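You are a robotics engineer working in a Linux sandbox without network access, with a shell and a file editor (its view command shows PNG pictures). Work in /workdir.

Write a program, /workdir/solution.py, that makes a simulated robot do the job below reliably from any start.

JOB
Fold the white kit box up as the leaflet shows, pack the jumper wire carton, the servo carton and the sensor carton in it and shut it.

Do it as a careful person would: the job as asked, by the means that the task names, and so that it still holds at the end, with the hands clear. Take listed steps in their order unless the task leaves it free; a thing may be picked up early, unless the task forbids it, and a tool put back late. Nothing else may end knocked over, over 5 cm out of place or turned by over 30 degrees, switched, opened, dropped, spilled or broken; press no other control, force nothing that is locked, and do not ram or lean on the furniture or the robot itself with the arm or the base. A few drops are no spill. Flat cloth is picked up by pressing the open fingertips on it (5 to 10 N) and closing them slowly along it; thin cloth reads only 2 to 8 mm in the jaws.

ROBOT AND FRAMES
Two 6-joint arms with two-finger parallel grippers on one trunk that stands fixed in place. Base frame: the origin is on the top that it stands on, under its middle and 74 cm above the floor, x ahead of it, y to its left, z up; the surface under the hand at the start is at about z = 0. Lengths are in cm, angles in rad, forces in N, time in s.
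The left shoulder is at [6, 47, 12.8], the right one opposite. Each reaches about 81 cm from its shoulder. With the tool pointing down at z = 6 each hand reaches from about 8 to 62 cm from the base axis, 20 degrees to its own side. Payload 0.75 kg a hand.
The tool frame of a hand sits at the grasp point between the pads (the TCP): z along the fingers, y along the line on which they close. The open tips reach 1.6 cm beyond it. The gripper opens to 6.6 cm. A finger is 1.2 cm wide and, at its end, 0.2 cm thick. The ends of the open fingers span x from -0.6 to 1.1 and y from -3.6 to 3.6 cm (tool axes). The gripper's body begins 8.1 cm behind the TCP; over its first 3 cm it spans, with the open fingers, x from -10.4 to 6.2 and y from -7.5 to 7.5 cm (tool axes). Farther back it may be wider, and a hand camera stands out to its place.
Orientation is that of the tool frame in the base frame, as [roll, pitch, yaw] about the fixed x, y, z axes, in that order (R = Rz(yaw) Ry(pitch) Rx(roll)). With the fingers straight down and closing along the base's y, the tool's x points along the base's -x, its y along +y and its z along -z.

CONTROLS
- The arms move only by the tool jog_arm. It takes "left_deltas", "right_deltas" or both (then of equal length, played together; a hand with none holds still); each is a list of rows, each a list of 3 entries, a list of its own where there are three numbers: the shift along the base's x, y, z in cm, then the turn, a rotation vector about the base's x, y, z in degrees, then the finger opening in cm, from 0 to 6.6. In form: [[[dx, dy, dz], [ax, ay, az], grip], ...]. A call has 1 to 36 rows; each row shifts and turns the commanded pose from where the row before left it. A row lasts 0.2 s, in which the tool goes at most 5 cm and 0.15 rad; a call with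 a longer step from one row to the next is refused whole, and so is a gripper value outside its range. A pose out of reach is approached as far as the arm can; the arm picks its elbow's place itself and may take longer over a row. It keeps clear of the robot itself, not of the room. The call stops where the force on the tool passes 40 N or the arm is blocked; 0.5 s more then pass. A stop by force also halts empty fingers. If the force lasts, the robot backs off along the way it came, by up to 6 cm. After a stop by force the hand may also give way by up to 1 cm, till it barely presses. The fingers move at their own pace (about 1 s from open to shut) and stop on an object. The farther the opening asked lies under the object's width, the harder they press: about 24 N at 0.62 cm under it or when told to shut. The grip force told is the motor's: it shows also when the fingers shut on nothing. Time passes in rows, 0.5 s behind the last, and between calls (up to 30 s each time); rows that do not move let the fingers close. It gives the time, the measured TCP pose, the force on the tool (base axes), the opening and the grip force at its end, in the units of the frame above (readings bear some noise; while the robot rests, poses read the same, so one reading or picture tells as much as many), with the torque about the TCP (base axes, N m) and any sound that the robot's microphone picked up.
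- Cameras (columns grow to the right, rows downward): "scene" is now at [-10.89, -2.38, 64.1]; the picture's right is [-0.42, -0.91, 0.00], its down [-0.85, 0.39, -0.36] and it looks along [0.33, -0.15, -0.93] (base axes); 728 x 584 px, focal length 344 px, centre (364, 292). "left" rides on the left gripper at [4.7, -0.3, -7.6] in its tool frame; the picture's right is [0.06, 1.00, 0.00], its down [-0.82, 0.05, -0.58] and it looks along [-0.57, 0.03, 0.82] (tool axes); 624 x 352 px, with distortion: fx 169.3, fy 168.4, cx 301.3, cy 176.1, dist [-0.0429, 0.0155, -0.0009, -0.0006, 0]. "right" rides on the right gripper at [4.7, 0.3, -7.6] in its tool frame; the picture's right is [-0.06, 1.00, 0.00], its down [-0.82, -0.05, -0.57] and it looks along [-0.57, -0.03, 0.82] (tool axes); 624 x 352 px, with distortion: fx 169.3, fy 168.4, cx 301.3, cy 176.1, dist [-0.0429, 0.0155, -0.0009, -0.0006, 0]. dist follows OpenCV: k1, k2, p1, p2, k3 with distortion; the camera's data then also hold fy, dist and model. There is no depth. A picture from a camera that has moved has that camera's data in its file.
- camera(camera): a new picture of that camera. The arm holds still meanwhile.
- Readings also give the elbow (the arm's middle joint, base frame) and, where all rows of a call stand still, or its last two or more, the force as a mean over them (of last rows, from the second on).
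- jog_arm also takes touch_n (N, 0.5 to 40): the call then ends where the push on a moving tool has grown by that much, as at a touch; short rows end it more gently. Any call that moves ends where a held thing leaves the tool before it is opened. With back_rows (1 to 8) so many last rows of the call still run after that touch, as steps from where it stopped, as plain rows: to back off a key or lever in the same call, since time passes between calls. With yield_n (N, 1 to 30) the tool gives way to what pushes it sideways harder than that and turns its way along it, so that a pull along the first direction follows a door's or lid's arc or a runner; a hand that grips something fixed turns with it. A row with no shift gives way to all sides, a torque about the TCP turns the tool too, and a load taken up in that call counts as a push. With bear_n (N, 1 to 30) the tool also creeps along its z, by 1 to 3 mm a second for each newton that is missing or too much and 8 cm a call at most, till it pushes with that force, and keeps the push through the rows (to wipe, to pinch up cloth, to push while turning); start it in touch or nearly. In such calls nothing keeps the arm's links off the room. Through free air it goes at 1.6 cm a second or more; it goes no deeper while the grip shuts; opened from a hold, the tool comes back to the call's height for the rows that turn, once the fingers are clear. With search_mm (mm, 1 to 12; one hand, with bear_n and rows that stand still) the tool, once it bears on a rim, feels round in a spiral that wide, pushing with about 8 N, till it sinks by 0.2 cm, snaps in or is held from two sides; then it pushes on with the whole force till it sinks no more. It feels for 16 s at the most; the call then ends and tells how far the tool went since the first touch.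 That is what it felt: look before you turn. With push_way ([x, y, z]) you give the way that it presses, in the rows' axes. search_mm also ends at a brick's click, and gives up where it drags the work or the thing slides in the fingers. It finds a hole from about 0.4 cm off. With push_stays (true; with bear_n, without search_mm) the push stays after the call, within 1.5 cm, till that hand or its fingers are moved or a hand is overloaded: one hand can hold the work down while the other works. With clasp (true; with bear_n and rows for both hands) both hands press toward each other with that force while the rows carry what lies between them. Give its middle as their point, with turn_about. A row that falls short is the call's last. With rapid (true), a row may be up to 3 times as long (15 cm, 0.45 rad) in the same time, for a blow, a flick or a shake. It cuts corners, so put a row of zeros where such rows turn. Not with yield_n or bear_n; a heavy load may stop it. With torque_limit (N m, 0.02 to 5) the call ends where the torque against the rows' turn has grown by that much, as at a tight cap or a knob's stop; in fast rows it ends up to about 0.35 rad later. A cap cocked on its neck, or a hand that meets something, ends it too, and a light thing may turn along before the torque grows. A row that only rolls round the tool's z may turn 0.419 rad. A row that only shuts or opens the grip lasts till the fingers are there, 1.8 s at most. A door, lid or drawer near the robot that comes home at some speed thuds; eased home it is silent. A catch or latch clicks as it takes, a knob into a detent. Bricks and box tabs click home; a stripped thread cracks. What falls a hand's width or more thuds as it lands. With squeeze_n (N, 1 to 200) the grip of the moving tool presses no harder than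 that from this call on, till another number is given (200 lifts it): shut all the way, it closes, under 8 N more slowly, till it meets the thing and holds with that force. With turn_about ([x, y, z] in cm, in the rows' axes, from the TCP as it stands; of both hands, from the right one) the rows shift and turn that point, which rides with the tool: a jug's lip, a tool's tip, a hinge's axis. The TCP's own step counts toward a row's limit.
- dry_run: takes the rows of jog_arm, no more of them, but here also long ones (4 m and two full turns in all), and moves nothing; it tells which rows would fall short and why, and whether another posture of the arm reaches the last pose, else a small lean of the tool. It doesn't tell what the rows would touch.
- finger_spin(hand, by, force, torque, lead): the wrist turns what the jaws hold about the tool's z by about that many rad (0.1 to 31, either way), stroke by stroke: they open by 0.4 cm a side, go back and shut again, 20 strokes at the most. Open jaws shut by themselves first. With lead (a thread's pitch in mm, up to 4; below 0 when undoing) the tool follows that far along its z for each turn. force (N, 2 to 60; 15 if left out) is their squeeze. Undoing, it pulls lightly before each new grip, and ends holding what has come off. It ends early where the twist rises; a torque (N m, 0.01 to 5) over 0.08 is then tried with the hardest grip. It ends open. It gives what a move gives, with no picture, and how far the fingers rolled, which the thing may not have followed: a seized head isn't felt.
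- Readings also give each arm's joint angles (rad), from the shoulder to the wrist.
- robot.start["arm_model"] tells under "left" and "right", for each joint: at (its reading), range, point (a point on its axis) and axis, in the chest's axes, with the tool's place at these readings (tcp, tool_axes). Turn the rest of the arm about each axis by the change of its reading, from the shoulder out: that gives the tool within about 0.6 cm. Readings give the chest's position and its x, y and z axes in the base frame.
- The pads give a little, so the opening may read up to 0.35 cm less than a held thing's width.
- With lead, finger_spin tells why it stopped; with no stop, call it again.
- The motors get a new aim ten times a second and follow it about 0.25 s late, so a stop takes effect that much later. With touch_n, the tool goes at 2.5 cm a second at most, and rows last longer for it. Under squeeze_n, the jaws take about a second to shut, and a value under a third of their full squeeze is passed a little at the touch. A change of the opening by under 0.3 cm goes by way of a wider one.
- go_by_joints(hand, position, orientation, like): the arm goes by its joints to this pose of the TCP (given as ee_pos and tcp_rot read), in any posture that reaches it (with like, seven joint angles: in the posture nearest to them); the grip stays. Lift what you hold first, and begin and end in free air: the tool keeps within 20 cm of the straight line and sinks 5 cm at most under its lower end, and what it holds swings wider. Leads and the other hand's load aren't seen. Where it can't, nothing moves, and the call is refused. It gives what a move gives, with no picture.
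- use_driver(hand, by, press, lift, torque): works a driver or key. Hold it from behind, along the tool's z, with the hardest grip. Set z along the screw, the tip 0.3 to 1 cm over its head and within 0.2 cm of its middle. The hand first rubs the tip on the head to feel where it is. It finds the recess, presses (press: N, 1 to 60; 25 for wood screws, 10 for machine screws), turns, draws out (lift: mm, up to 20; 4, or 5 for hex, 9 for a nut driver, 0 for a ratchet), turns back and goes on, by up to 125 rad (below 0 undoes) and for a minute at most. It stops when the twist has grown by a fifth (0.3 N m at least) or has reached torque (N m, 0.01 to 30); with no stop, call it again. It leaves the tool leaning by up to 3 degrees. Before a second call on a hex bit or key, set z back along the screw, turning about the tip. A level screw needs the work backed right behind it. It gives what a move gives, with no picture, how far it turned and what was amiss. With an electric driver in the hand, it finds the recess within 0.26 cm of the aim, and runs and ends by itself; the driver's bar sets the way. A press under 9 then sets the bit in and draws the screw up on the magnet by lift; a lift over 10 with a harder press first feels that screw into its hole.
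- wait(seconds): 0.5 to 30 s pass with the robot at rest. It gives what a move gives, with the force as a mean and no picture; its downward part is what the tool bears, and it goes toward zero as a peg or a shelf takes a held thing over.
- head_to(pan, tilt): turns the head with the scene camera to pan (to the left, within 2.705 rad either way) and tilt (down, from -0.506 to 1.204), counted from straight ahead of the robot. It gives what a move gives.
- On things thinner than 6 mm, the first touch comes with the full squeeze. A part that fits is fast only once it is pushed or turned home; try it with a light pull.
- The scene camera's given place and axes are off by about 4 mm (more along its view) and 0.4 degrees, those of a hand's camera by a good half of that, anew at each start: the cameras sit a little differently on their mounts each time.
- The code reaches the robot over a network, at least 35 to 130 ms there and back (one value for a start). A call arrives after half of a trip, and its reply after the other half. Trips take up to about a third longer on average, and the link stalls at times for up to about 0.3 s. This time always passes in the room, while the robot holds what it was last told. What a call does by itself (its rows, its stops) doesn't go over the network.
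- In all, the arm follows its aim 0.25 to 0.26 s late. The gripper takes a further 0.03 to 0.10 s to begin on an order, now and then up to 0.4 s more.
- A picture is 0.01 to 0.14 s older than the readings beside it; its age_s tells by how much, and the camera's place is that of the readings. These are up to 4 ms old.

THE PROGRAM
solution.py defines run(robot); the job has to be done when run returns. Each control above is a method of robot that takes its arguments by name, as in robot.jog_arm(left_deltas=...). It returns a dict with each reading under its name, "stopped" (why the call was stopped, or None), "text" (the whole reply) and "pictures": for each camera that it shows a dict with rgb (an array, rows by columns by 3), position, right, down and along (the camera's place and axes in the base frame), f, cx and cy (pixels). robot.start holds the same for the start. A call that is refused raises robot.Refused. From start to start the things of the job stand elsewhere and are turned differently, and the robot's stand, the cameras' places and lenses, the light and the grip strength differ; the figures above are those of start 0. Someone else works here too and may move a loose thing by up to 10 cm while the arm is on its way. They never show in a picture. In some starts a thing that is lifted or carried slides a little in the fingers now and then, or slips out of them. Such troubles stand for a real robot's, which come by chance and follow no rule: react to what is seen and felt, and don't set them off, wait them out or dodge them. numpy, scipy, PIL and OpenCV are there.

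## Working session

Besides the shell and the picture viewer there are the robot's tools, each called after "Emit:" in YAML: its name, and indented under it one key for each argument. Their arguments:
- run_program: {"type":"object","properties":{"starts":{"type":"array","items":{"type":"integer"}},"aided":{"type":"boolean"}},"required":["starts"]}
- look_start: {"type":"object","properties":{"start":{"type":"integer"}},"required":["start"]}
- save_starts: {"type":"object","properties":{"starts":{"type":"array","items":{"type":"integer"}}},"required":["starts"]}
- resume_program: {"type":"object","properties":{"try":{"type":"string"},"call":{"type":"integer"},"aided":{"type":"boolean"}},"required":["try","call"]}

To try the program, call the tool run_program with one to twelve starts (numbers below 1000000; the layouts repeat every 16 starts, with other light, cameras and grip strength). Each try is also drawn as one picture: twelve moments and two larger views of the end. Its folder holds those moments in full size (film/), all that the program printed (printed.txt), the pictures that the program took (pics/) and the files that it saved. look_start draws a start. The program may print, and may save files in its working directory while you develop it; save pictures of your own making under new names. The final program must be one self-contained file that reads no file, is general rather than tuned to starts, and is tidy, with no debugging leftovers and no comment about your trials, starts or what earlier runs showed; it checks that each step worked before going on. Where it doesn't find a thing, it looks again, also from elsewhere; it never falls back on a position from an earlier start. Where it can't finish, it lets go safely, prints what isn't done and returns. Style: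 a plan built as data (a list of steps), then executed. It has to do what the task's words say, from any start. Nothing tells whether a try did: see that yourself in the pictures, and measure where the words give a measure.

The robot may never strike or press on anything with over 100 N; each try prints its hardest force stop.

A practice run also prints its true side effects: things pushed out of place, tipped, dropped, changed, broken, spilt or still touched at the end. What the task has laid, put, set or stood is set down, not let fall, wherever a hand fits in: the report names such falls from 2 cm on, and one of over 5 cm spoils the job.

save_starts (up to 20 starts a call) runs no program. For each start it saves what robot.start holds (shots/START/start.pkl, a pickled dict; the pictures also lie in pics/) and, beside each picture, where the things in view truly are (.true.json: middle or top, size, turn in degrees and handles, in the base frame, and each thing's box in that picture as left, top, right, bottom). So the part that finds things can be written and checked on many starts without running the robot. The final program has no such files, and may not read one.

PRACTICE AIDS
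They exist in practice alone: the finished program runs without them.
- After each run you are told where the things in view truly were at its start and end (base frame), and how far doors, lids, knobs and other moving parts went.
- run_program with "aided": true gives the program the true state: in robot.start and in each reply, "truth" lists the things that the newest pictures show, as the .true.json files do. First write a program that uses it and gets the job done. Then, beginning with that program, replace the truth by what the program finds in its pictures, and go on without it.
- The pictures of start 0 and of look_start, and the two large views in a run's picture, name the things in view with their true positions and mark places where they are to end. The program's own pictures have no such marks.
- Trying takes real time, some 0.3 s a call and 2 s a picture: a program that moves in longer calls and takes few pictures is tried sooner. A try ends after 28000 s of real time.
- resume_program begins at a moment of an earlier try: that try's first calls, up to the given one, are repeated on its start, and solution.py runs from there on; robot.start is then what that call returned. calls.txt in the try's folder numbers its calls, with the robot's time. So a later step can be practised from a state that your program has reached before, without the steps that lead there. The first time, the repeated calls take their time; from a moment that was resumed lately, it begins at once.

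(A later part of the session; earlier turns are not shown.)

Emit:
run_program:
  starts: [96,97,99,101,102,103,104,107,108,110,121,127]

```text
start 96: the program ran to its end; ended at 1160 s after 443 calls; force stops 1, the hardest at 40 N; side effects: none; picture: runs/079_start96/film.png
truly, at the start (base frame, cm): white kit box middle [19.4, 6.6, 0.2], turned 23.0 degrees; jumper wire carton middle [11.9, -18.2, 0.9], turned -110.0 degrees; white kit box inside top [19.3, 6.7, 0.3], turned 23.0 degrees; servo carton middle [0.5, -18.0, 1.0], turned -83.0 degrees; sensor carton middle [7.7, -30.9, 1.0], turned -67.0 degrees; box leaflet middle [44.9, 23.7, 13.3], turned -84.0 degrees; label printer power button middle [48.1, -40.2, 8.3], slid to -0.0 (shut 0.0, open 0.2); seventh socket switch middle [68.6, 46.5, 33.7], turned to -7.0 degrees (shut -7.0, open 7.0); eighth socket switch middle [68.6, 43.5, 33.7], turned to 7.0 degrees (shut -7.0, open 7.0); white kit box right lid wing middle [20.3, 31.3, 0.2], turned to 0.0 degrees (shut 90.0, open 0.0); tape dispenser middle [62.5, 60.0, 3.6], turned -87.0 degrees; label printer middle [56.9, -37.0, 6.5], turned -92.0 degrees; white kit box right back ear middle [25.7, 21.5, 0.2], turned to 0.0 degrees (shut 90.0, open 0.0); white kit box lid flap middle [6.6, 36.1, 0.2], turned to 0.0 degrees (shut 90.0, open 0.0); white kit box lid middle [10.6, 26.7, 0.2], turned to 0.0 degrees (shut 90.0, open 0.0); white kit box right side middle [30.1, 11.3, 0.2], turned to 0.0 degrees (shut 90.0, open 0.0)
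truly, at the end (base frame, cm): white kit box middle [22.7, -7.1, 0.2], turned -1.0 degrees; white kit box inside top [22.7, -6.9, 0.3], turned -1.0 degrees; label printer power button middle [48.1, -40.2, 8.3], slid to -0.0 (shut 0.0, open 0.2); box leaflet middle [44.9, 23.7, 13.3], turned -84.0 degrees; white kit box wall top middle [22.6, -15.4, 5.2], turned to 94.9 degrees (shut 90.0, open 0.0); white kit box front wall middle [22.6, -15.8, 2.7], turned to 89.5 degrees (shut 90.0, open 0.0); white kit box inner wall middle [22.6, -15.1, 2.7], turned to 84.3 degrees (shut 90.0, open 0.0); white kit box lid flap middle [22.6, -14.6, 2.5], turned to 85.3 degrees (shut 90.0, open 0.0); label printer middle [56.9, -37.0, 6.5], turned -92.0 degrees; white kit box lid middle [22.7, -6.4, 4.9], turned to 94.5 degrees (shut 90.0, open 0.0); white kit box left side middle [13.6, -7.0, 2.7], turned to 90.0 degrees (shut 90.0, open 0.0); white kit box left lid wing middle [14.3, -6.6, 3.0], turned to 99.4 degrees (shut 90.0, open 0.0); white kit box right side middle [31.9, -7.2, 2.7], turned to 90.0 degrees (shut 90.0, open 0.0); white kit box right lid wing middle [31.1, -6.7, 3.0], turned to 98.9 degrees (shut 90.0, open 0.0)
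truly, parts that move: label printer power button slides from 0 (shut) to 2 (open) mm: -0 at the start, -0 to -0 on the way, -0 at the end; seventh socket switch turns from -7 (shut) to 7 (open) degrees: -7 at the start, -7 to -7 on the way, -7 at the end; eighth socket switch turns from -7 (shut) to 7 (open) degrees: 7 at the start, 7 to 7 on the way, 7 at the end; white kit box right lid wing turns from 90 (shut) to 0 (open) degrees: 0 at the start, 0 to 165.2 on the way, 98.9 at the end; white kit box right back ear turns from 90 (shut) to 0 (open) degrees: 0 at the start, -70.8 to 151.6 on the way, 89.5 at the end; white kit box lid flap turns from 90 (shut) to 0 (open) degrees: 0 at the start, -0.1 to 123.2 on the way, 85.3 at the end; white kit box lid turns from 90 (shut) to 0 (open) degrees: 0 at the start, -0.5 to 94.6 on the way, 94.5 at the end; white kit box right side turns from 90 (shut) to 0 (open) degrees: 0 at the start, 0 to 158.5 on the way, 90 at the end
Trouble with the near side: a move was stopped (stopped in row 6 (right hand): the force on the tool passed its limit at 40 N (the readings are from after the stop); the commanded pose is now the measured one).
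The box is folded, packed and shut.

start 97: the program ran to its end; ended at 1300 s after 511 calls; force stops 1, the hardest at 49 N; side effects: none; picture: runs/079_start97/film.png
truly, at the start (base frame, cm): white kit box middle [12.0, -20.1, 0.2], turned -157.0 degrees; jumper wire carton middle [14.5, 23.1, 0.9], turned -7.0 degrees; white kit box inside top [12.1, -20.2, 0.3], turned -157.0 degrees; servo carton middle [21.1, 3.2, 1.0], turned -105.0 degrees; sensor carton middle [13.0, 10.6, 1.0], turned 10.0 degrees; white kit box left back ear middle [27.1, -25.9, 0.2], turned to 0.0 degrees (shut 90.0, open 0.0); white kit box left lid wing middle [30.4, -36.5, 0.2], turned to 0.0 degrees (shut 90.0, open 0.0); white kit box lid middle [20.4, -40.3, 0.2], turned to 0.0 degrees (shut 90.0, open 0.0); white kit box left front ear middle [18.5, -5.2, 0.2], turned to -0.0 degrees (shut 90.0, open 0.0); white kit box left side middle [22.8, -15.6, 0.2], turned to 0.0 degrees (shut 90.0, open 0.0); white kit box back wall middle [16.3, -30.4, 0.2], turned to -0.0 degrees (shut 90.0, open 0.0); white kit box lid flap middle [24.3, -49.8, 0.2], turned to 0.0 degrees (shut 90.0, open 0.0); white kit box right back ear middle [5.5, -34.9, 0.2], turned to 0.0 degrees (shut 90.0, open 0.0); white kit box inner wall middle [5.5, -4.4, 0.2], turned to -0.0 degrees (shut 90.0, open 0.0); white kit box wall top middle [6.6, -7.0, 0.2], turned to -0.0 degrees (shut 90.0, open 0.0); white kit box front wall middle [7.7, -9.7, 0.2], turned to -0.0 degrees (shut 90.0, open 0.0)
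truly, at the end (base frame, cm): white kit box middle [22.5, 9.3, 0.2], turned 179.0 degrees; white kit box wall top middle [22.6, 17.6, 5.2], turned to 94.8 degrees (shut 90.0, open 0.0); white kit box front wall middle [22.6, 17.9, 2.7], turned to 89.5 degrees (shut 90.0, open 0.0); white kit box inner wall middle [22.6, 17.2, 2.7], turned to 84.4 degrees (shut 90.0, open 0.0); white kit box lid flap middle [22.6, 16.8, 2.5], turned to 85.2 degrees (shut 90.0, open 0.0); white kit box lid middle [22.5, 8.6, 4.9], turned to 94.5 degrees (shut 90.0, open 0.0); white kit box right side middle [13.3, 9.4, 2.7], turned to 90.0 degrees (shut 90.0, open 0.0); white kit box left side middle [31.6, 9.1, 2.7], turned to 90.1 degrees (shut 90.0, open 0.0)
truly, parts that move: white kit box left back ear turns from 90 (shut) to 0 (open) degrees: 0 at the start, -70.4 to 151 on the way, 90 at the end; white kit box left lid wing turns from 90 (shut) to 0 (open) degrees: 0 at the start, 0 to 168.6 on the way, 100.9 at the end; white kit box lid turns from 90 (shut) to 0 (open) degrees: 0 at the start, -0.6 to 94.7 on the way, 94.5 at the end; white kit box left front ear turns from 90 (shut) to 0 (open) degrees: -0 at the start, -70.5 to 149.3 on the way, 89.6 at the end; white kit box left side turns from 90 (shut) to 0 (open) degrees: 0 at the start, 0 to 158.4 on the way, 90.1 at the end; white kit box back wall turns from 90 (shut) to 0 (open) degrees: -0 at the start, -1 to 90.5 on the way, 87.7 at the end; white kit box lid flap turns from 90 (shut) to 0 (open) degrees: 0 at the start, 0 to 122 on the way, 85.2 at the end; white kit box right back ear turns from 90 (shut) to 0 (open) degrees: 0 at the start, -62.4 to 150.4 on the way, 90 at the end
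Trouble with the flap: a move was stopped (stopped in row 14 (right hand): the force on the tool passed its limit at 49 N (the readings are from after the stop); the commanded pose is now the measured one).
The box is folded, packed and shut.

start 99: the program ran to its end; ended at 1339 s after 560 calls; force stops 1, the hardest at 62 N; side effects: none; picture: runs/079_start99/film.png
truly, at the start (base frame, cm): white kit box middle [2.7, 16.0, 0.2], turned -1.0 degrees; jumper wire carton middle [12.3, -14.5, 0.9], turned 128.0 degrees; white kit box inside top [2.8, 16.1, 0.3], turned -1.0 degrees; servo carton middle [1.5, -11.5, 1.0], turned 18.0 degrees; sensor carton middle [26.1, 2.4, 1.0], turned -97.0 degrees; box leaflet middle [44.7, 7.4, 13.3], turned -84.0 degrees; white kit box right front ear middle [14.3, 4.6, 0.2], turned to -0.0 degrees (shut 90.0, open 0.0); white kit box right side middle [14.5, 15.9, 0.2], turned to 0.0 degrees (shut 90.0, open 0.0); white kit box right lid wing middle [13.6, 38.1, 0.2], turned to 0.0 degrees (shut 90.0, open 0.0); white kit box right back ear middle [14.6, 27.0, 0.2], turned to 0.0 degrees (shut 90.0, open 0.0); white kit box wall top middle [2.6, 1.9, 0.2], turned to -0.0 degrees (shut 90.0, open 0.0); white kit box inner wall middle [2.6, -1.0, 0.2], turned to -0.0 degrees (shut 90.0, open 0.0); white kit box front wall middle [2.6, 4.8, 0.2], turned to -0.0 degrees (shut 90.0, open 0.0); eighth socket switch middle [63.6, 48.5, 33.7], turned to 7.0 degrees (shut -7.0, open 7.0); seventh socket switch middle [63.6, 51.5, 33.7], turned to -7.0 degrees (shut -7.0, open 7.0); white kit box lid middle [3.0, 37.9, 0.2], turned to 0.0 degrees (shut 90.0, open 0.0)
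truly, at the end (base frame, cm): white kit box middle [19.1, -6.2, 0.2], turned -3.0 degrees; white kit box inside top [19.1, -6.1, 0.3], turned -3.0 degrees; white kit box wall top middle [18.6, -14.6, 5.2], turned to 94.8 degrees (shut 90.0, open 0.0); white kit box front wall middle [18.6, -14.9, 2.7], turned to 89.5 degrees (shut 90.0, open 0.0); label printer middle [51.9, -32.0, 6.5], turned -92.0 degrees; white kit box inner wall middle [18.6, -14.2, 2.7], turned to 84.3 degrees (shut 90.0, open 0.0); white kit box lid flap middle [18.7, -13.8, 2.5], turned to 85.2 degrees (shut 90.0, open 0.0); white kit box lid middle [19.1, -5.5, 4.9], turned to 94.5 degrees (shut 90.0, open 0.0); white kit box right side middle [28.2, -6.7, 2.7], turned to 89.8 degrees (shut 90.0, open 0.0)
truly, parts that move: white kit box right front ear turns from 90 (shut) to 0 (open) degrees: -0 at the start, -42.3 to 149.9 on the way, 89.6 at the end; white kit box right side turns from 90 (shut) to 0 (open) degrees: 0 at the start, 0 to 150.1 on the way, 89.8 at the end; white kit box right lid wing turns from 90 (shut) to 0 (open) degrees: 0 at the start, 0 to 160 on the way, 95.8 at the end; white kit box right back ear turns from 90 (shut) to 0 (open) degrees: 0 at the start, -42.3 to 152 on the way, 89.5 at the end; white kit box wall top turns from 90 (shut) to 0 (open) degrees: -0 at the start, -0 to 98.1 on the way, 94.8 at the end; white kit box inner wall turns from 90 (shut) to 0 (open) degrees: -0 at the start, -0 to 111.8 on the way, 84.3 at the end; white kit box front wall turns from 90 (shut) to 0 (open) degrees: -0 at the start, -0.1 to 90.5 on the way, 89.5 at the end; eighth socket switch turns from -7 (shut) to 7 (open) degrees: 7 at the start, 7 to 7 on the way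, 7 at the end
Trouble with the flap: a move was stopped (stopped in row 14 (left hand): the force on the tool passed its limit at 62 N (the readings are from after the stop); the commanded pose is now the measured one).
The box is folded, packed and shut.

start 101: the program ran to its end; ended at 1180 s after 472 calls; force stops 1, the hardest at 40 N; side effects: none; picture: runs/079_start101/film.png
truly, at the start (base frame, cm): white kit box middle [16.8, -18.5, 0.2], turned 156.0 degrees; jumper wire carton middle [9.8, 24.4, 0.9], turned -130.0 degrees; white kit box inside top [16.7, -18.7, 0.3], turned 156.0 degrees; servo carton middle [24.3, 13.1, 1.0], turned 72.0 degrees; sensor carton middle [0.3, 14.8, 1.0], turned 107.0 degrees; white kit box left front ear middle [32.0, -12.9, 0.2], turned to -0.0 degrees (shut 90.0, open 0.0); white kit box left side middle [27.5, -23.2, 0.2], turned to 0.0 degrees (shut 90.0, open 0.0); white kit box front wall middle [21.3, -8.2, 0.2], turned to -0.0 degrees (shut 90.0, open 0.0); white kit box wall top middle [22.4, -5.6, 0.2], turned to -0.0 degrees (shut 90.0, open 0.0); white kit box inner wall middle [23.6, -3.0, 0.2], turned to -0.0 degrees (shut 90.0, open 0.0); white kit box left back ear middle [23.1, -33.5, 0.2], turned to 0.0 degrees (shut 90.0, open 0.0); white kit box back wall middle [12.3, -28.8, 0.2], turned to -0.0 degrees (shut 90.0, open 0.0); white kit box right front ear middle [10.6, -3.5, 0.2], turned to -0.0 degrees (shut 90.0, open 0.0); white kit box right side middle [6.1, -13.9, 0.2], turned to 0.0 degrees (shut 90.0, open 0.0); white kit box left lid wing middle [17.7, -43.2, 0.2], turned to 0.0 degrees (shut 90.0, open 0.0); white kit box right back ear middle [1.6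, -24.1, 0.2], turned to 0.0 degrees (shut 90.0, open 0.0)
truly, at the end (base frame, cm): white kit box middle [19.1, 8.5, 0.2], turned -176.0 degrees; white kit box wall top middle [18.5, 16.9, 5.2], turned to 94.8 degrees (shut 90.0, open 0.0); white kit box front wall middle [18.5, 17.2, 2.7], turned to 89.5 degrees (shut 90.0, open 0.0); white kit box inner wall middle [18.6, 16.5, 2.7], turned to 84.3 degrees (shut 90.0, open 0.0); white kit box lid flap middle [18.6, 16.0, 2.5], turned to 85.3 degrees (shut 90.0, open 0.0); white kit box lid middle [19.1, 7.8, 4.9], turned to 94.4 degrees (shut 90.0, open 0.0); white kit box left side middle [28.2, 9.1, 2.7], turned to 90.0 degrees (shut 90.0, open 0.0); white kit box right side middle [9.9, 8.0, 2.7], turned to 90.0 degrees (shut 90.0, open 0.0); white kit box right lid wing middle [10.7, 7.6, 3.0], turned to 99.5 degrees (shut 90.0, open 0.0)
truly, parts that move: white kit box left front ear turns from 90 (shut) to 0 (open) degrees: -0 at the start, -66.9 to 150 on the way, 89.6 at the end; white kit box left side turns from 90 (shut) to 0 (open) degrees: 0 at the start, 0 to 157.3 on the way, 90 at the end; white kit box front wall turns from 90 (shut) to 0 (open) degrees: -0 at the start, -0.1 to 90.5 on the way, 89.5 at the end; white kit box wall top turns from 90 (shut) to 0 (open) degrees: -0 at the start, -0 to 97.3 on the way, 94.8 at the end; white kit box inner wall turns from 90 (shut) to 0 (open) degrees: -0 at the start, -0 to 111 on the way, 84.3 at the end; white kit box left back ear turns from 90 (shut) to 0 (open) degrees: 0 at the start, -66.9 to 151.4 on the way, 89.5 at the end; white kit box back wall turns from 90 (shut) to 0 (open) degrees: -0 at the start, -0.9 to 90.5 on the way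, 87.7 at the end; white kit box right front ear turns from 90 (shut) to 0 (open) degrees: -0 at the start, -63.6 to 149.6 on the way, 89.6 at the end
Trouble with the flap: a move was stopped (stopped in row 3 (right hand): the force on the tool passed its limit at 40 N (the readings are from after the stop); the commanded pose is now the measured one).
The box is folded, packed and shut.

start 102: the program ran to its end; ended at 1116 s after 421 calls; force stops 1, the hardest at 40 N; side effects: none; picture: runs/079_start102/film.png
truly, at the start (base frame, cm): white kit box middle [25.4, 4.9, 0.2], turned -19.0 degrees; jumper wire carton middle [-0.2, -17.0, 0.9], turned -109.0 degrees; white kit box inside top [25.5, 5.1, 0.3], turned -19.0 degrees; servo carton middle [24.9, -26.6, 1.0], turned 128.0 degrees; sensor carton middle [34.3, -16.8, 1.0], turned 23.0 degrees; white kit box right side middle [36.4, 1.0, 0.2], turned to -0.0 degrees (shut 90.0, open 0.0); white kit box front wall middle [21.7, -5.7, 0.2], turned to 0.0 degrees (shut 90.0, open 0.0); white kit box right front ear middle [32.7, -9.6, 0.2], turned to -0.0 degrees (shut 90.0, open 0.0); white kit box wall top middle [20.7, -8.4, 0.2], turned to 0.0 degrees (shut 90.0, open 0.0); white kit box inner wall middle [19.8, -11.1, 0.2], turned to 0.0 degrees (shut 90.0, open 0.0); white kit box back wall middle [29.1, 15.5, 0.2], turned to -0.0 degrees (shut 90.0, open 0.0); white kit box right back ear middle [40.1, 11.6, 0.2], turned to 0.0 degrees (shut 90.0, open 0.0); white kit box left side middle [14.3, 8.8, 0.2], turned to 0.0 degrees (shut 90.0, open 0.0); white kit box left front ear middle [10.6, -1.8, 0.2], turned to 0.0 degrees (shut 90.0, open 0.0); box leaflet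 middle [55.9, 6.4, 13.3], turned -91.0 degrees; white kit box left back ear middle [18.1, 19.4, 0.2], turned to 0.0 degrees (shut 90.0, open 0.0)
truly, at the end (base frame, cm): white kit box middle [25.2, -5.6, 0.2], turned 0.0 degrees; white kit box inside top [25.2, -5.4, 0.3], turned 0.0 degrees; label printer power button middle [48.1, -40.2, 8.3], slid to -0.0 (shut 0.0, open 0.2); white kit box wall top middle [25.2, -13.9, 5.2], turned to 94.9 degrees (shut 90.0, open 0.0); white kit box front wall middle [25.2, -14.3, 2.7], turned to 89.5 degrees (shut 90.0, open 0.0); white kit box inner wall middle [25.2, -13.5, 2.7], turned to 84.3 degrees (shut 90.0, open 0.0); white kit box lid flap middle [25.2, -13.1, 2.6], turned to 85.7 degrees (shut 90.0, open 0.0); label printer middle [56.9, -37.0, 6.5], turned -92.0 degrees; white kit box lid middle [25.2, -4.9, 5.0], turned to 94.0 degrees (shut 90.0, open 0.0)
truly, parts that move: white kit box right side turns from 90 (shut) to 0 (open) degrees: -0 at the start, -0 to 160.4 on the way, 90.1 at the end; white kit box front wall turns from 90 (shut) to 0 (open) degrees: 0 at the start, -0.1 to 90.5 on the way, 89.5 at the end; white kit box right front ear turns from 90 (shut) to 0 (open) degrees: -0 at the start, -76.8 to 149.4 on the way, 89.6 at the end; white kit box wall top turns from 90 (shut) to 0 (open) degrees: 0 at the start, 0 to 98.3 on the way, 94.9 at the end; white kit box inner wall turns from 90 (shut) to 0 (open) degrees: 0 at the start, 0 to 110.8 on the way, 84.3 at the end; white kit box back wall turns from 90 (shut) to 0 (open) degrees: -0 at the start, -0.8 to 90.5 on the way, 87.7 at the end; white kit box right back ear turns from 90 (shut) to 0 (open) degrees: 0 at the start, -76.8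 to 151.2 on the way, 89.5 at the end; white kit box left side turns from 90 (shut) to 0 (open) degrees: 0 at the start, 0 to 158.5 on the way, 90 at the end
Trouble with the flap: a move was stopped (stopped in row 3 (left hand): the force on the tool passed its limit at 40 N (the readings are from after the stop); the commanded pose is now the measured one).
The box is folded, packed and shut.

start 103: the program ran to its end; ended at 1092 s after 433 calls; force stops 0; side effects: none; picture: runs/079_start103/film.png
truly, at the start (base frame, cm): white kit box middle [17.9, 11.6, 0.2], turned 4.0 degrees; jumper wire carton middle [17.7, -15.2, 0.9], turned -75.0 degrees; white kit box inside top [17.9, 11.8, 0.3], turned 4.0 degrees; servo carton middle [28.2, -17.9, 1.0], turned 138.0 degrees; sensor carton middle [1.0, -11.7, 1.0], turned 171.0 degrees; white kit box right side middle [29.6, 12.4, 0.2], turned to 0.0 degrees (shut 90.0, open 0.0); box leaflet middle [52.1, 13.6, 13.3], turned -103.0 degrees; white kit box right front ear middle [30.4, 1.2, 0.2], turned to -0.0 degrees (shut 90.0, open 0.0); white kit box right back ear middle [28.9, 23.5, 0.2], turned to 0.0 degrees (shut 90.0, open 0.0); white kit box front wall middle [18.7, 0.4, 0.2], turned to -0.0 degrees (shut 90.0, open 0.0); white kit box wall top middle [18.9, -2.5, 0.2], turned to -0.0 degrees (shut 90.0, open 0.0); white kit box inner wall middle [19.1, -5.3, 0.2], turned to -0.0 degrees (shut 90.0, open 0.0); white kit box back wall middle [17.2, 22.8, 0.2], turned to -0.0 degrees (shut 90.0, open 0.0); label printer power button middle [48.1, -40.2, 8.3], slid to -0.0 (shut 0.0, open 0.2); white kit box right lid wing middle [27.1, 34.5, 0.2], turned to 0.0 degrees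 (shut 90.0, open 0.0); white kit box left side middle [6.2, 10.8, 0.2], turned to 0.0 degrees (shut 90.0, open 0.0)
truly, at the end (base frame, cm): white kit box middle [21.8, -6.8, 0.2], turned -2.0 degrees; white kit box inside top [21.8, -6.7, 0.3], turned -2.0 degrees; label printer power button middle [48.1, -40.2, 8.3], slid to -0.0 (shut 0.0, open 0.2); white kit box wall top middle [21.5, -15.2, 5.2], turned to 94.9 degrees (shut 90.0, open 0.0); white kit box front wall middle [21.5, -15.5, 2.7], turned to 89.5 degrees (shut 90.0, open 0.0); white kit box inner wall middle [21.5, -14.8, 2.7], turned to 84.3 degrees (shut 90.0, open 0.0); white kit box lid flap middle [21.6, -14.3, 2.5], turned to 85.3 degrees (shut 90.0, open 0.0); label printer middle [56.9, -37.0, 6.5], turned -92.0 degrees; white kit box lid middle [21.9, -6.1, 4.9], turned to 94.4 degrees (shut 90.0, open 0.0); white kit box right side middle [31.0, -7.2, 2.7], turned to 90.0 degrees (shut 90.0, open 0.0); white kit box right lid wing middle [30.2, -6.7, 3.0], turned to 101.2 degrees (shut 90.0, open 0.0); white kit box left side middle [12.7, -6.5, 2.7], turned to 89.9 degrees (shut 90.0, open 0.0); white kit box left lid wing middle [13.5, -6.1, 3.0], turned to 98.9 degrees (shut 90.0, open 0.0)
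truly, parts that move: white kit box right side turns from 90 (shut) to 0 (open) degrees: 0 at the start, 0 to 160.1 on the way, 90 at the end; white kit box right front ear turns from 90 (shut) to 0 (open) degrees: -0 at the start, -76.1 to 150.6 on the way, 89.6 at the end; white kit box right back ear turns from 90 (shut) to 0 (open) degrees: 0 at the start, -76 to 151.5 on the way, 89.5 at the end; white kit box front wall turns from 90 (shut) to 0 (open) degrees: -0 at the start, -0.1 to 90.5 on the way, 89.5 at the end; white kit box wall top turns from 90 (shut) to 0 (open) degrees: -0 at the start, -0 to 97.1 on the way, 94.9 at the end; white kit box inner wall turns from 90 (shut) to 0 (open) degrees: -0 at the start, -0 to 110.5 on the way, 84.3 at the end; white kit box back wall turns from 90 (shut) to 0 (open) degrees: -0 at the start, -1.7 to 90.5 on the way, 87.7 at the end; label printer power button slides from 0 (shut) to 2 (open) mm: -0 at the start, -0 to -0 on the way, -0 at the end
The box is folded, packed and shut.

start 104: the program ran to its end; ended at 1277 s after 478 calls; force stops 0; side effects: none; picture: runs/079_start104/film.png
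truly, at the start (base frame, cm): white kit box middle [16.2, 4.1, 0.2], turned 2.0 degrees; jumper wire carton middle [15.5, -23.6, 0.9], turned 105.0 degrees; white kit box inside top [16.2, 4.2, 0.3], turned 2.0 degrees; servo carton middle [3.6, -19.5, 1.0], turned -101.0 degrees; sensor carton middle [27.7, -23.2, 1.0], turned 96.0 degrees; label printer power button middle [48.1, -40.2, 8.3], slid to -0.0 (shut 0.0, open 0.2); label printer middle [56.9, -37.0, 6.5], turned -92.0 degrees; box leaflet middle [44.0, 20.5, 13.3], turned -102.0 degrees; white kit box right lid wing middle [25.9, 26.8, 0.2], turned to 0.0 degrees (shut 90.0, open 0.0); tape dispenser middle [62.5, 60.0, 3.6], turned -87.0 degrees; white kit box lid flap middle [14.8, 36.2, 0.2], turned to 0.0 degrees (shut 90.0, open 0.0); white kit box lid middle [15.2, 26.0, 0.2], turned to -0.0 degrees (shut 90.0, open 0.0); white kit box right back ear middle [27.4, 15.7, 0.2], turned to 0.0 degrees (shut 90.0, open 0.0)
truly, at the end (base frame, cm): white kit box inside top [23.4, -14.2, 0.3], turned 24.0 degrees; white kit box wall top middle [27.0, -21.9, 5.2], turned to 94.9 degrees (shut 90.0, open 0.0); label printer power button middle [48.1, -40.2, 8.3], slid to -0.0 (shut 0.0, open 0.2); white kit box front wall middle [27.1, -22.2, 2.7], turned to 89.5 degrees (shut 90.0, open 0.0); white kit box inner wall middle [26.8, -21.6, 2.7], turned to 84.3 degrees (shut 90.0, open 0.0); white kit box lid flap middle [26.6, -21.2, 2.5], turned to 85.1 degrees (shut 90.0, open 0.0); white kit box left side middle [15.2, -18.1, 2.7], turned to 90.0 degrees (shut 90.0, open 0.0); white kit box left lid wing middle [15.7, -17.4, 3.0], turned to 99.4 degrees (shut 90.0, open 0.0); box leaflet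 middle [44.0, 20.5, 13.3], turned -102.0 degrees; white kit box lid middle [23.2, -13.7, 4.9], turned to 94.6 degrees (shut 90.0, open 0.0); label printer middle [56.9, -37.0, 6.5], turned -92.0 degrees; white kit box right lid wing middle [30.9, -10.5, 3.0], turned to 99.3 degrees (shut 90.0, open 0.0); white kit box right side middle [31.8, -10.5, 2.7], turned to 90.0 degrees (shut 90.0, open 0.0); white kit box back wall middle [19.9, -6.4, 2.7], turned to 87.7 degrees (shut 90.0, open 0.0)
truly, parts that move: label printer power button slides from 0 (shut) to 2 (open) mm: -0 at the start, -0 to -0 on the way, -0 at the end; white kit box right lid wing turns from 90 (shut) to 0 (open) degrees: 0 at the start, 0 to 166.1 on the way, 99.3 at the end; white kit box lid flap turns from 90 (shut) to 0 (open) degrees: 0 at the start, 0 to 124.1 on the way, 85.1 at the end; white kit box lid turns from 90 (shut) to 0 (open) degrees: -0 at the start, -0.3 to 94.6 on the way, 94.6 at the end; white kit box right back ear turns from 90 (shut) to 0 (open) degrees: 0 at the start, -71 to 150.2 on the way, 89.5 at the end; white kit box left lid wing turns from 90 (shut) to 0 (open) degrees: 0 at the start, 0 to 166.3 on the way, 99.4 at the end; white kit box back wall turns from 90 (shut) to 0 (open) degrees: 0 at the start, -3.3 to 90.5 on the way, 87.7 at the end; white kit box inner wall turns from 90 (shut) to 0 (open) degrees: 0 at the start, 0 to 109.6 on the way, 84.3 at the end
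The box is folded, packed and shut.

start 107: the program ran to its end; ended at 1121 s after 437 calls; force stops 1, the hardest at 47 N; side effects: none; picture: runs/079_start107/film.png
truly, at the start (base frame, cm): white kit box middle [21.5, -9.0, 0.2], turned 169.0 degrees; jumper wire carton middle [17.0, 19.0, 0.9], turned 63.0 degrees; white kit box inside top [21.5, -9.2, 0.3], turned 169.0 degrees; servo carton middle [33.4, 22.4, 1.0], turned -151.0 degrees; sensor carton middle [0.1, 13.8, 1.0], turned 147.0 degrees; white kit box left side middle [33.0, -11.2, 0.2], turned to 0.0 degrees (shut 90.0, open 0.0); white kit box left front ear middle [35.1, -0.2, 0.2], turned to -0.0 degrees (shut 90.0, open 0.0); white kit box front wall middle [23.6, 2.0, 0.2], turned to -0.0 degrees (shut 90.0, open 0.0); white kit box left back ear middle [30.9, -22.2, 0.2], turned to 0.0 degrees (shut 90.0, open 0.0); white kit box wall top middle [24.2, 4.8, 0.2], turned to -0.0 degrees (shut 90.0, open 0.0); white kit box inner wall middle [24.7, 7.6, 0.2], turned to -0.0 degrees (shut 90.0, open 0.0); white kit box back wall middle [19.4, -20.0, 0.2], turned to -0.0 degrees (shut 90.0, open 0.0); white kit box right side middle [10.0, -6.8, 0.2], turned to 0.0 degrees (shut 90.0, open 0.0); white kit box right front ear middle [12.2, 4.3, 0.2], turned to -0.0 degrees (shut 90.0, open 0.0); white kit box left lid wing middle [27.8, -32.9, 0.2], turned to 0.0 degrees (shut 90.0, open 0.0); white kit box right back ear middle [7.9, -17.8, 0.2], turned to 0.0 degrees (shut 90.0, open 0.0)
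truly, at the end (base frame, cm): white kit box middle [22.8, 5.7, 0.2], turned -177.0 degrees; white kit box inside top [22.8, 5.5, 0.3], turned -177.0 degrees; white kit box wall top middle [22.5, 14.0, 5.2], turned to 94.8 degrees (shut 90.0, open 0.0); white kit box front wall middle [22.4, 14.4, 2.7], turned to 89.5 degrees (shut 90.0, open 0.0); white kit box inner wall middle [22.5, 13.7, 2.7], turned to 84.3 degrees (shut 90.0, open 0.0); white kit box lid flap middle [22.5, 13.2, 2.5], turned to 85.2 degrees (shut 90.0, open 0.0); label printer power button middle [-13.0, 35.2, 8.3], slid to -0.0 (shut 0.0, open 0.2); white kit box lid middle [22.9, 5.0, 4.9], turned to 94.6 degrees (shut 90.0, open 0.0)
truly, parts that move: white kit box left side turns from 90 (shut) to 0 (open) degrees: 0 at the start, 0 to 160.2 on the way, 90.1 at the end; white kit box left front ear turns from 90 (shut) to 0 (open) degrees: -0 at the start, -76.3 to 150.1 on the way, 89.6 at the end; white kit box front wall turns from 90 (shut) to 0 (open) degrees: -0 at the start, -0.1 to 90.5 on the way, 89.5 at the end; white kit box left back ear turns from 90 (shut) to 0 (open) degrees: 0 at the start, -76.3 to 150.5 on the way, 89.5 at the end; white kit box wall top turns from 90 (shut) to 0 (open) degrees: -0 at the start, -0 to 97.7 on the way, 94.8 at the end; white kit box inner wall turns from 90 (shut) to 0 (open) degrees: -0 at the start, -0 to 106.9 on the way, 84.3 at the end; white kit box back wall turns from 90 (shut) to 0 (open) degrees: -0 at the start, -0.8 to 90.5 on the way, 87.7 at the end; white kit box right side turns from 90 (shut) to 0 (open) degrees: 0 at the start, 0 to 159.6 on the way, 90.1 at the end
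Trouble with the flap: a move was stopped (stopped in row 15 (right hand): the force on the tool passed its limit at 47 N (the readings are from after the stop); the commanded pose is now the measured one).
The box is folded, packed and shut.

start 108: the program ran to its end; ended at 1355 s after 549 calls; force stops 0; side effects: none; picture: runs/079_start108/film.png
truly, at the start (base frame, cm): white kit box middle [23.5, -13.5, 0.2], turned 177.0 degrees; jumper wire carton middle [20.2, 21.8, 0.9], turned 170.0 degrees; white kit box inside top [23.5, -13.6, 0.3], turned 177.0 degrees; servo carton middle [29.6, 11.6, 1.0], turned 106.0 degrees; sensor carton middle [-0.1, 14.7, 1.0], turned 62.0 degrees; white kit box front wall middle [24.1, -2.3, 0.2], turned to -0.0 degrees (shut 90.0, open 0.0); white kit box left front ear middle [35.8, -2.8, 0.2], turned to -0.0 degrees (shut 90.0, open 0.0); white kit box wall top middle [24.2, 0.6, 0.2], turned to -0.0 degrees (shut 90.0, open 0.0); white kit box inner wall middle [24.3, 3.5, 0.2], turned to -0.0 degrees (shut 90.0, open 0.0); white kit box left side middle [35.2, -14.0, 0.2], turned to 0.0 degrees (shut 90.0, open 0.0); white kit box right front ear middle [12.4, -1.7, 0.2], turned to -0.0 degrees (shut 90.0, open 0.0); white kit box right side middle [11.8, -12.9, 0.2], turned to 0.0 degrees (shut 90.0, open 0.0); white kit box back wall middle [23.0, -24.7, 0.2], turned to -0.0 degrees (shut 90.0, open 0.0); white kit box left back ear middle [34.7, -25.2, 0.2], turned to 0.0 degrees (shut 90.0, open 0.0); white kit box right back ear middle [11.3, -24.1, 0.2], turned to 0.0 degrees (shut 90.0, open 0.0); white kit box lid middle [22.5, -35.4, 0.2], turned to 0.0 degrees (shut 90.0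, open 0.0)
truly, at the end (base frame, cm): white kit box middle [21.9, 6.2, 0.2], turned -175.0 degrees; white kit box inside top [21.9, 6.0, 0.3], turned -175.0 degrees; white kit box wall top middle [21.1, 14.5, 5.2], turned to 94.6 degrees (shut 90.0, open 0.0); white kit box inner wall middle [21.2, 14.1, 2.7], turned to 84.5 degrees (shut 90.0, open 0.0); white kit box lid flap middle [21.2, 13.6, 2.5], turned to 85.1 degrees (shut 90.0, open 0.0); label printer power button middle [-18.0, 40.2, 8.3], slid to -0.0 (shut 0.0, open 0.2); white kit box lid middle [22.0, 5.5, 4.9], turned to 94.6 degrees (shut 90.0, open 0.0); white kit box left side middle [31.0, 7.0, 2.7], turned to 89.9 degrees (shut 90.0, open 0.0)
truly, parts that move: white kit box front wall turns from 90 (shut) to 0 (open) degrees: -0 at the start, -0.1 to 90.5 on the way, 89.5 at the end; white kit box left front ear turns from 90 (shut) to 0 (open) degrees: -0 at the start, -47.6 to 150.4 on the way, 89.6 at the end; white kit box wall top turns from 90 (shut) to 0 (open) degrees: -0 at the start, -0 to 98.4 on the way, 94.6 at the end; white kit box inner wall turns from 90 (shut) to 0 (open) degrees: -0 at the start, -0 to 109.9 on the way, 84.5 at the end; white kit box left side turns from 90 (shut) to 0 (open) degrees: 0 at the start, 0 to 151.5 on the way, 89.9 at the end; white kit box right front ear turns from 90 (shut) to 0 (open) degrees: -0 at the start, -67.8 to 149.4 on the way, 89.6 at the end; white kit box right side turns from 90 (shut) to 0 (open) degrees: 0 at the start, 0 to 157.5 on the way, 90 at the end; white kit box back wall turns from 90 (shut) to 0 (open) degrees: -0 at the start, -1.4 to 90.5 on the way, 87.7 at the end
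Trouble with the near side: its edge can't be caught.
Trouble with the sensor carton: the sensor carton isn't where it was.
The box is folded, packed and shut.

start 110: the program ran to its end; ended at 1185 s after 461 calls; force stops 0; side effects: none; picture: runs/079_start110/film.png
truly, at the start (base frame, cm): white kit box middle [7.4, -15.7, 0.2], turned -179.0 degrees; jumper wire carton middle [8.3, 24.8, 0.9], turned -42.0 degrees; white kit box inside top [7.4, -15.9, 0.3], turned -179.0 degrees; servo carton middle [19.3, 14.7, 1.0], turned 166.0 degrees; sensor carton middle [0.9, 11.0, 1.0], turned -106.0 degrees; white kit box left side middle [19.1, -15.5, 0.2], turned to 0.0 degrees (shut 90.0, open 0.0); white kit box left front ear middle [18.9, -4.3, 0.2], turned to -0.0 degrees (shut 90.0, open 0.0); white kit box left back ear middle [19.3, -26.7, 0.2], turned to 0.0 degrees (shut 90.0, open 0.0); white kit box front wall middle [7.2, -4.5, 0.2], turned to -0.0 degrees (shut 90.0, open 0.0); white kit box wall top middle [7.1, -1.6, 0.2], turned to -0.0 degrees (shut 90.0, open 0.0); white kit box inner wall middle [7.1, 1.2, 0.2], turned to -0.0 degrees (shut 90.0, open 0.0); white kit box back wall middle [7.6, -26.9, 0.2], turned to -0.0 degrees (shut 90.0, open 0.0); white kit box left lid wing middle [18.5, -37.8, 0.2], turned to 0.0 degrees (shut 90.0, open 0.0); white kit box right side middle [-4.3, -15.9, 0.2], turned to 0.0 degrees (shut 90.0, open 0.0); white kit box right front ear middle [-4.5, -4.7, 0.2], turned to -0.0 degrees (shut 90.0, open 0.0); white kit box lid middle [7.8, -37.6, 0.2], turned to 0.0 degrees (shut 90.0, open 0.0)
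truly, at the end (base frame, cm): white kit box middle [20.7, 6.2, 0.2], turned -178.0 degrees; white kit box inside top [20.7, 6.0, 0.3], turned -178.0 degrees; white kit box wall top middle [20.3, 14.5, 5.2], turned to 94.8 degrees (shut 90.0, open 0.0); white kit box front wall middle [20.3, 14.8, 2.7], turned to 89.5 degrees (shut 90.0, open 0.0); white kit box inner wall middle [20.4, 14.1, 2.7], turned to 84.4 degrees (shut 90.0, open 0.0); white kit box lid flap middle [20.4, 13.7, 2.6], turned to 85.6 degrees (shut 90.0, open 0.0); white kit box lid middle [20.7, 5.5, 5.0], turned to 94.2 degrees (shut 90.0, open 0.0); white kit box left side middle [29.8, 6.5, 2.7], turned to 90.0 degrees (shut 90.0, open 0.0)
truly, parts that move: white kit box left side turns from 90 (shut) to 0 (open) degrees: 0 at the start, 0 to 159.4 on the way, 90 at the end; white kit box left front ear turns from 90 (shut) to 0 (open) degrees: -0 at the start, -73.9 to 149.7 on the way, 89.6 at the end; white kit box left back ear turns from 90 (shut) to 0 (open) degrees: 0 at the start, -73.8 to 150.8 on the way, 89.5 at the end; white kit box front wall turns from 90 (shut) to 0 (open) degrees: -0 at the start, -0.1 to 90.5 on the way, 89.5 at the end; white kit box wall top turns from 90 (shut) to 0 (open) degrees: -0 at the start, -0 to 97.1 on the way, 94.8 at the end; white kit box inner wall turns from 90 (shut) to 0 (open) degrees: -0 at the start, -1.1 to 110.9 on the way, 84.4 at the end; white kit box back wall turns from 90 (shut) to 0 (open) degrees: -0 at the start, -1.2 to 90.5 on the way, 87.7 at the end; white kit box left lid wing turns from 90 (shut) to 0 (open) degrees: 0 at the start, 0 to 167.5 on the way, 100.3 at the end
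The box is folded, packed and shut.

start 121: the program ran to its end; ended at 1408 s after 605 calls; force stops 0; side effects: none; picture: runs/079_start121/film.png
truly, at the start (base frame, cm): white kit box middle [5.8, 18.9, 0.2], turned 21.0 degrees; jumper wire carton middle [5.4, -13.5, 0.9], turned -39.0 degrees; white kit box inside top [5.8, 19.0, 0.3], turned 21.0 degrees; servo carton middle [9.8, -23.6, 1.0], turned 174.0 degrees; sensor carton middle [31.8, -8.1, 1.0], turned -96.0 degrees; label printer power button middle [43.1, -35.2, 8.3], slid to -0.0 (shut 0.0, open 0.2); box leaflet middle [36.7, 23.8, 13.3], turned -94.0 degrees; label printer middle [51.9, -32.0, 6.5], turned -92.0 degrees; white kit box right front ear middle [20.8, 12.5, 0.2], turned to -0.0 degrees (shut 90.0, open 0.0); white kit box inner wall middle [11.9, 3.0, 0.2], turned to -0.0 degrees (shut 90.0, open 0.0); white kit box wall top middle [10.9, 5.7, 0.2], turned to -0.0 degrees (shut 90.0, open 0.0); white kit box right side middle [16.8, 23.0, 0.2], turned to 0.0 degrees (shut 90.0, open 0.0); white kit box front wall middle [9.8, 8.4, 0.2], turned to -0.0 degrees (shut 90.0, open 0.0); white kit box right back ear middle [12.8, 33.5, 0.2], turned to 0.0 degrees (shut 90.0, open 0.0); white kit box left front ear middle [-1.1, 4.2, 0.2], turned to -0.0 degrees (shut 90.0, open 0.0); white kit box back wall middle [1.8, 29.4, 0.2], turned to -0.0 degrees (shut 90.0, open 0.0)
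truly, at the end (base frame, cm): white kit box inside top [23.5, -18.6, 0.3], turned 22.0 degrees; white kit box wall top middle [26.8, -26.5, 5.2], turned to 94.6 degrees (shut 90.0, open 0.0); label printer power button middle [43.1, -35.2, 8.3], slid to -0.0 (shut 0.0, open 0.2); white kit box front wall middle [26.9, -26.8, 2.7], turned to 89.5 degrees (shut 90.0, open 0.0); white kit box inner wall middle [26.6, -26.1, 2.7], turned to 84.6 degrees (shut 90.0, open 0.0); white kit box lid flap middle [26.4, -25.7, 2.6], turned to 85.7 degrees (shut 90.0, open 0.0); box leaflet middle [36.7, 23.8, 13.3], turned -94.0 degrees; white kit box left side middle [15.1, -22.2, 2.7], turned to 90.0 degrees (shut 90.0, open 0.0); white kit box left lid wing middle [15.6, -21.6, 3.0], turned to 97.5 degrees (shut 90.0, open 0.0); white kit box lid middle [23.3, -18.1, 5.0], turned to 94.0 degrees (shut 90.0, open 0.0); label printer middle [51.9, -32.0, 6.5], turned -92.0 degrees; white kit box right lid wing middle [31.1, -15.2, 3.1], turned to 103.1 degrees (shut 90.0, open 0.0); white kit box right side middle [32.1, -15.3, 2.7], turned to 89.9 degrees (shut 90.0, open 0.0); white kit box back wall middle [20.3, -10.6, 2.7], turned to 87.7 degrees (shut 90.0, open 0.0)
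truly, parts that move: label printer power button slides from 0 (shut) to 2 (open) mm: -0 at the start, -0 to -0 on the way, -0 at the end; white kit box right front ear turns from 90 (shut) to 0 (open) degrees: -0 at the start, -62.4 to 149.7 on the way, 89.6 at the end; white kit box inner wall turns from 90 (shut) to 0 (open) degrees: -0 at the start, -1.2 to 111.1 on the way, 84.6 at the end; white kit box wall top turns from 90 (shut) to 0 (open) degrees: -0 at the start, -0 to 97.4 on the way, 94.6 at the end; white kit box right side turns from 90 (shut) to 0 (open) degrees: 0 at the start, 0 to 155.8 on the way, 89.9 at the end; white kit box front wall turns from 90 (shut) to 0 (open) degrees: -0 at the start, -0.1 to 90.5 on the way, 89.5 at the end; white kit box right back ear turns from 90 (shut) to 0 (open) degrees: 0 at the start, -62.4 to 150.5 on the way, 89.5 at the end; white kit box left front ear turns from 90 (shut) to 0 (open) degrees: -0 at the start, -73 to 149.9 on the way, 90 at the end
Trouble with the flap: its edge can't be caught.
Trouble with the flap: its edge can't be caught.
The box is folded, packed and shut.

start 127: the program ran to its end; ended at 1736 s after 670 calls; force stops 0; side effects: none; picture: runs/079_start127/film.png
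truly, at the start (base frame, cm): white kit box middle [1.4, 18.8, 0.2], turned -9.0 degrees; jumper wire carton middle [16.9, -19.2, 0.9], turned 63.0 degrees; white kit box inside top [1.5, 18.9, 0.3], turned -9.0 degrees; servo carton middle [3.8, -12.8, 1.0], turned -64.0 degrees; sensor carton middle [18.1, -0.1, 1.0], turned -112.0 degrees; box leaflet middle [39.2, 32.3, 13.3], turned -104.0 degrees; label printer power button middle [43.1, -35.2, 8.3], slid to -0.0 (shut 0.0, open 0.2); white kit box right side middle [13.0, 16.9, 0.2], turned to 0.0 degrees (shut 90.0, open 0.0); white kit box right back ear middle [14.7, 28.0, 0.2], turned to 0.0 degrees (shut 90.0, open 0.0); label printer middle [51.9, -32.0, 6.5], turned -92.0 degrees; white kit box right front ear middle [11.2, 5.8, 0.2], turned to -0.0 degrees (shut 90.0, open 0.0); white kit box right lid wing middle [15.4, 39.1, 0.2], turned to 0.0 degrees (shut 90.0, open 0.0); white kit box back wall middle [3.2, 29.9, 0.2], turned to -0.0 degrees (shut 90.0, open 0.0); white kit box front wall middle [-0.3, 7.7, 0.2], turned to -0.0 degrees (shut 90.0, open 0.0); white kit box wall top middle [-0.8, 4.8, 0.2], turned to -0.0 degrees (shut 90.0, open 0.0); white kit box inner wall middle [-1.2, 2.0, 0.2], turned to -0.0 degrees (shut 90.0, open 0.0)
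truly, at the end (base frame, cm): white kit box middle [23.6, -18.0, 0.2], turned 20.0 degrees; white kit box inside top [23.6, -17.9, 0.3], turned 20.0 degrees; box leaflet middle [39.2, 32.3, 13.3], turned -104.0 degrees; white kit box wall top middle [26.4, -25.9, 5.2], turned to 94.6 degrees (shut 90.0, open 0.0); white kit box front wall middle [26.5, -26.2, 2.7], turned to 89.5 degrees (shut 90.0, open 0.0); white kit box inner wall middle [26.3, -25.5, 2.7], turned to 84.6 degrees (shut 90.0, open 0.0); white kit box lid flap middle [26.2, -25.1, 2.5], turned to 85.1 degrees (shut 90.0, open 0.0); white kit box left side middle [15.0, -21.1, 2.7], turned to 90.1 degrees (shut 90.0, open 0.0); white kit box left lid wing middle [15.7, -20.4, 3.0], turned to 101.8 degrees (shut 90.0, open 0.0); white kit box lid middle [23.4, -17.4, 4.9], turned to 94.6 degrees (shut 90.0, open 0.0); label printer middle [51.9, -32.0, 6.5], turned -92.0 degrees; white kit box right side middle [32.2, -15.0, 2.7], turned to 90.1 degrees (shut 90.0, open 0.0); white kit box left back ear middle [14.9, -12.3, 2.7], turned to 89.5 degrees (shut 90.0, open 0.0); white kit box back wall middle [20.7, -9.8, 2.7], turned to 87.7 degrees (shut 90.0, open 0.0)
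truly, parts that move: label printer power button slides from 0 (shut) to 2 (open) mm: -0 at the start, -0 to -0 on the way, -0 at the end; white kit box right side turns from 90 (shut) to 0 (open) degrees: 0 at the start, 0 to 160.9 on the way, 90.1 at the end; white kit box right back ear turns from 90 (shut) to 0 (open) degrees: 0 at the start, -78.6 to 151.8 on the way, 89.5 at the end; white kit box right front ear turns from 90 (shut) to 0 (open) degrees: -0 at the start, -78.6 to 149.5 on the way, 89.6 at the end; white kit box right lid wing turns from 90 (shut) to 0 (open) degrees: 0 at the start, 0 to 172 on the way, 103 at the end; white kit box back wall turns from 90 (shut) to 0 (open) degrees: -0 at the start, -3.9 to 90.5 on the way, 87.7 at the end; white kit box front wall turns from 90 (shut) to 0 (open) degrees: -0 at the start, -0.1 to 90.5 on the way, 89.5 at the end; white kit box wall top turns from 90 (shut) to 0 (open) degrees: -0 at the start, -0.1 to 97.2 on the way, 94.6 at the end
Trouble with the far side: the right hand can't reach where it has to go.
Trouble with the far side: the right hand can't reach where it has to go.
Trouble with the far side: the right hand can't reach where it has to go.
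The box is folded, packed and shut.
```

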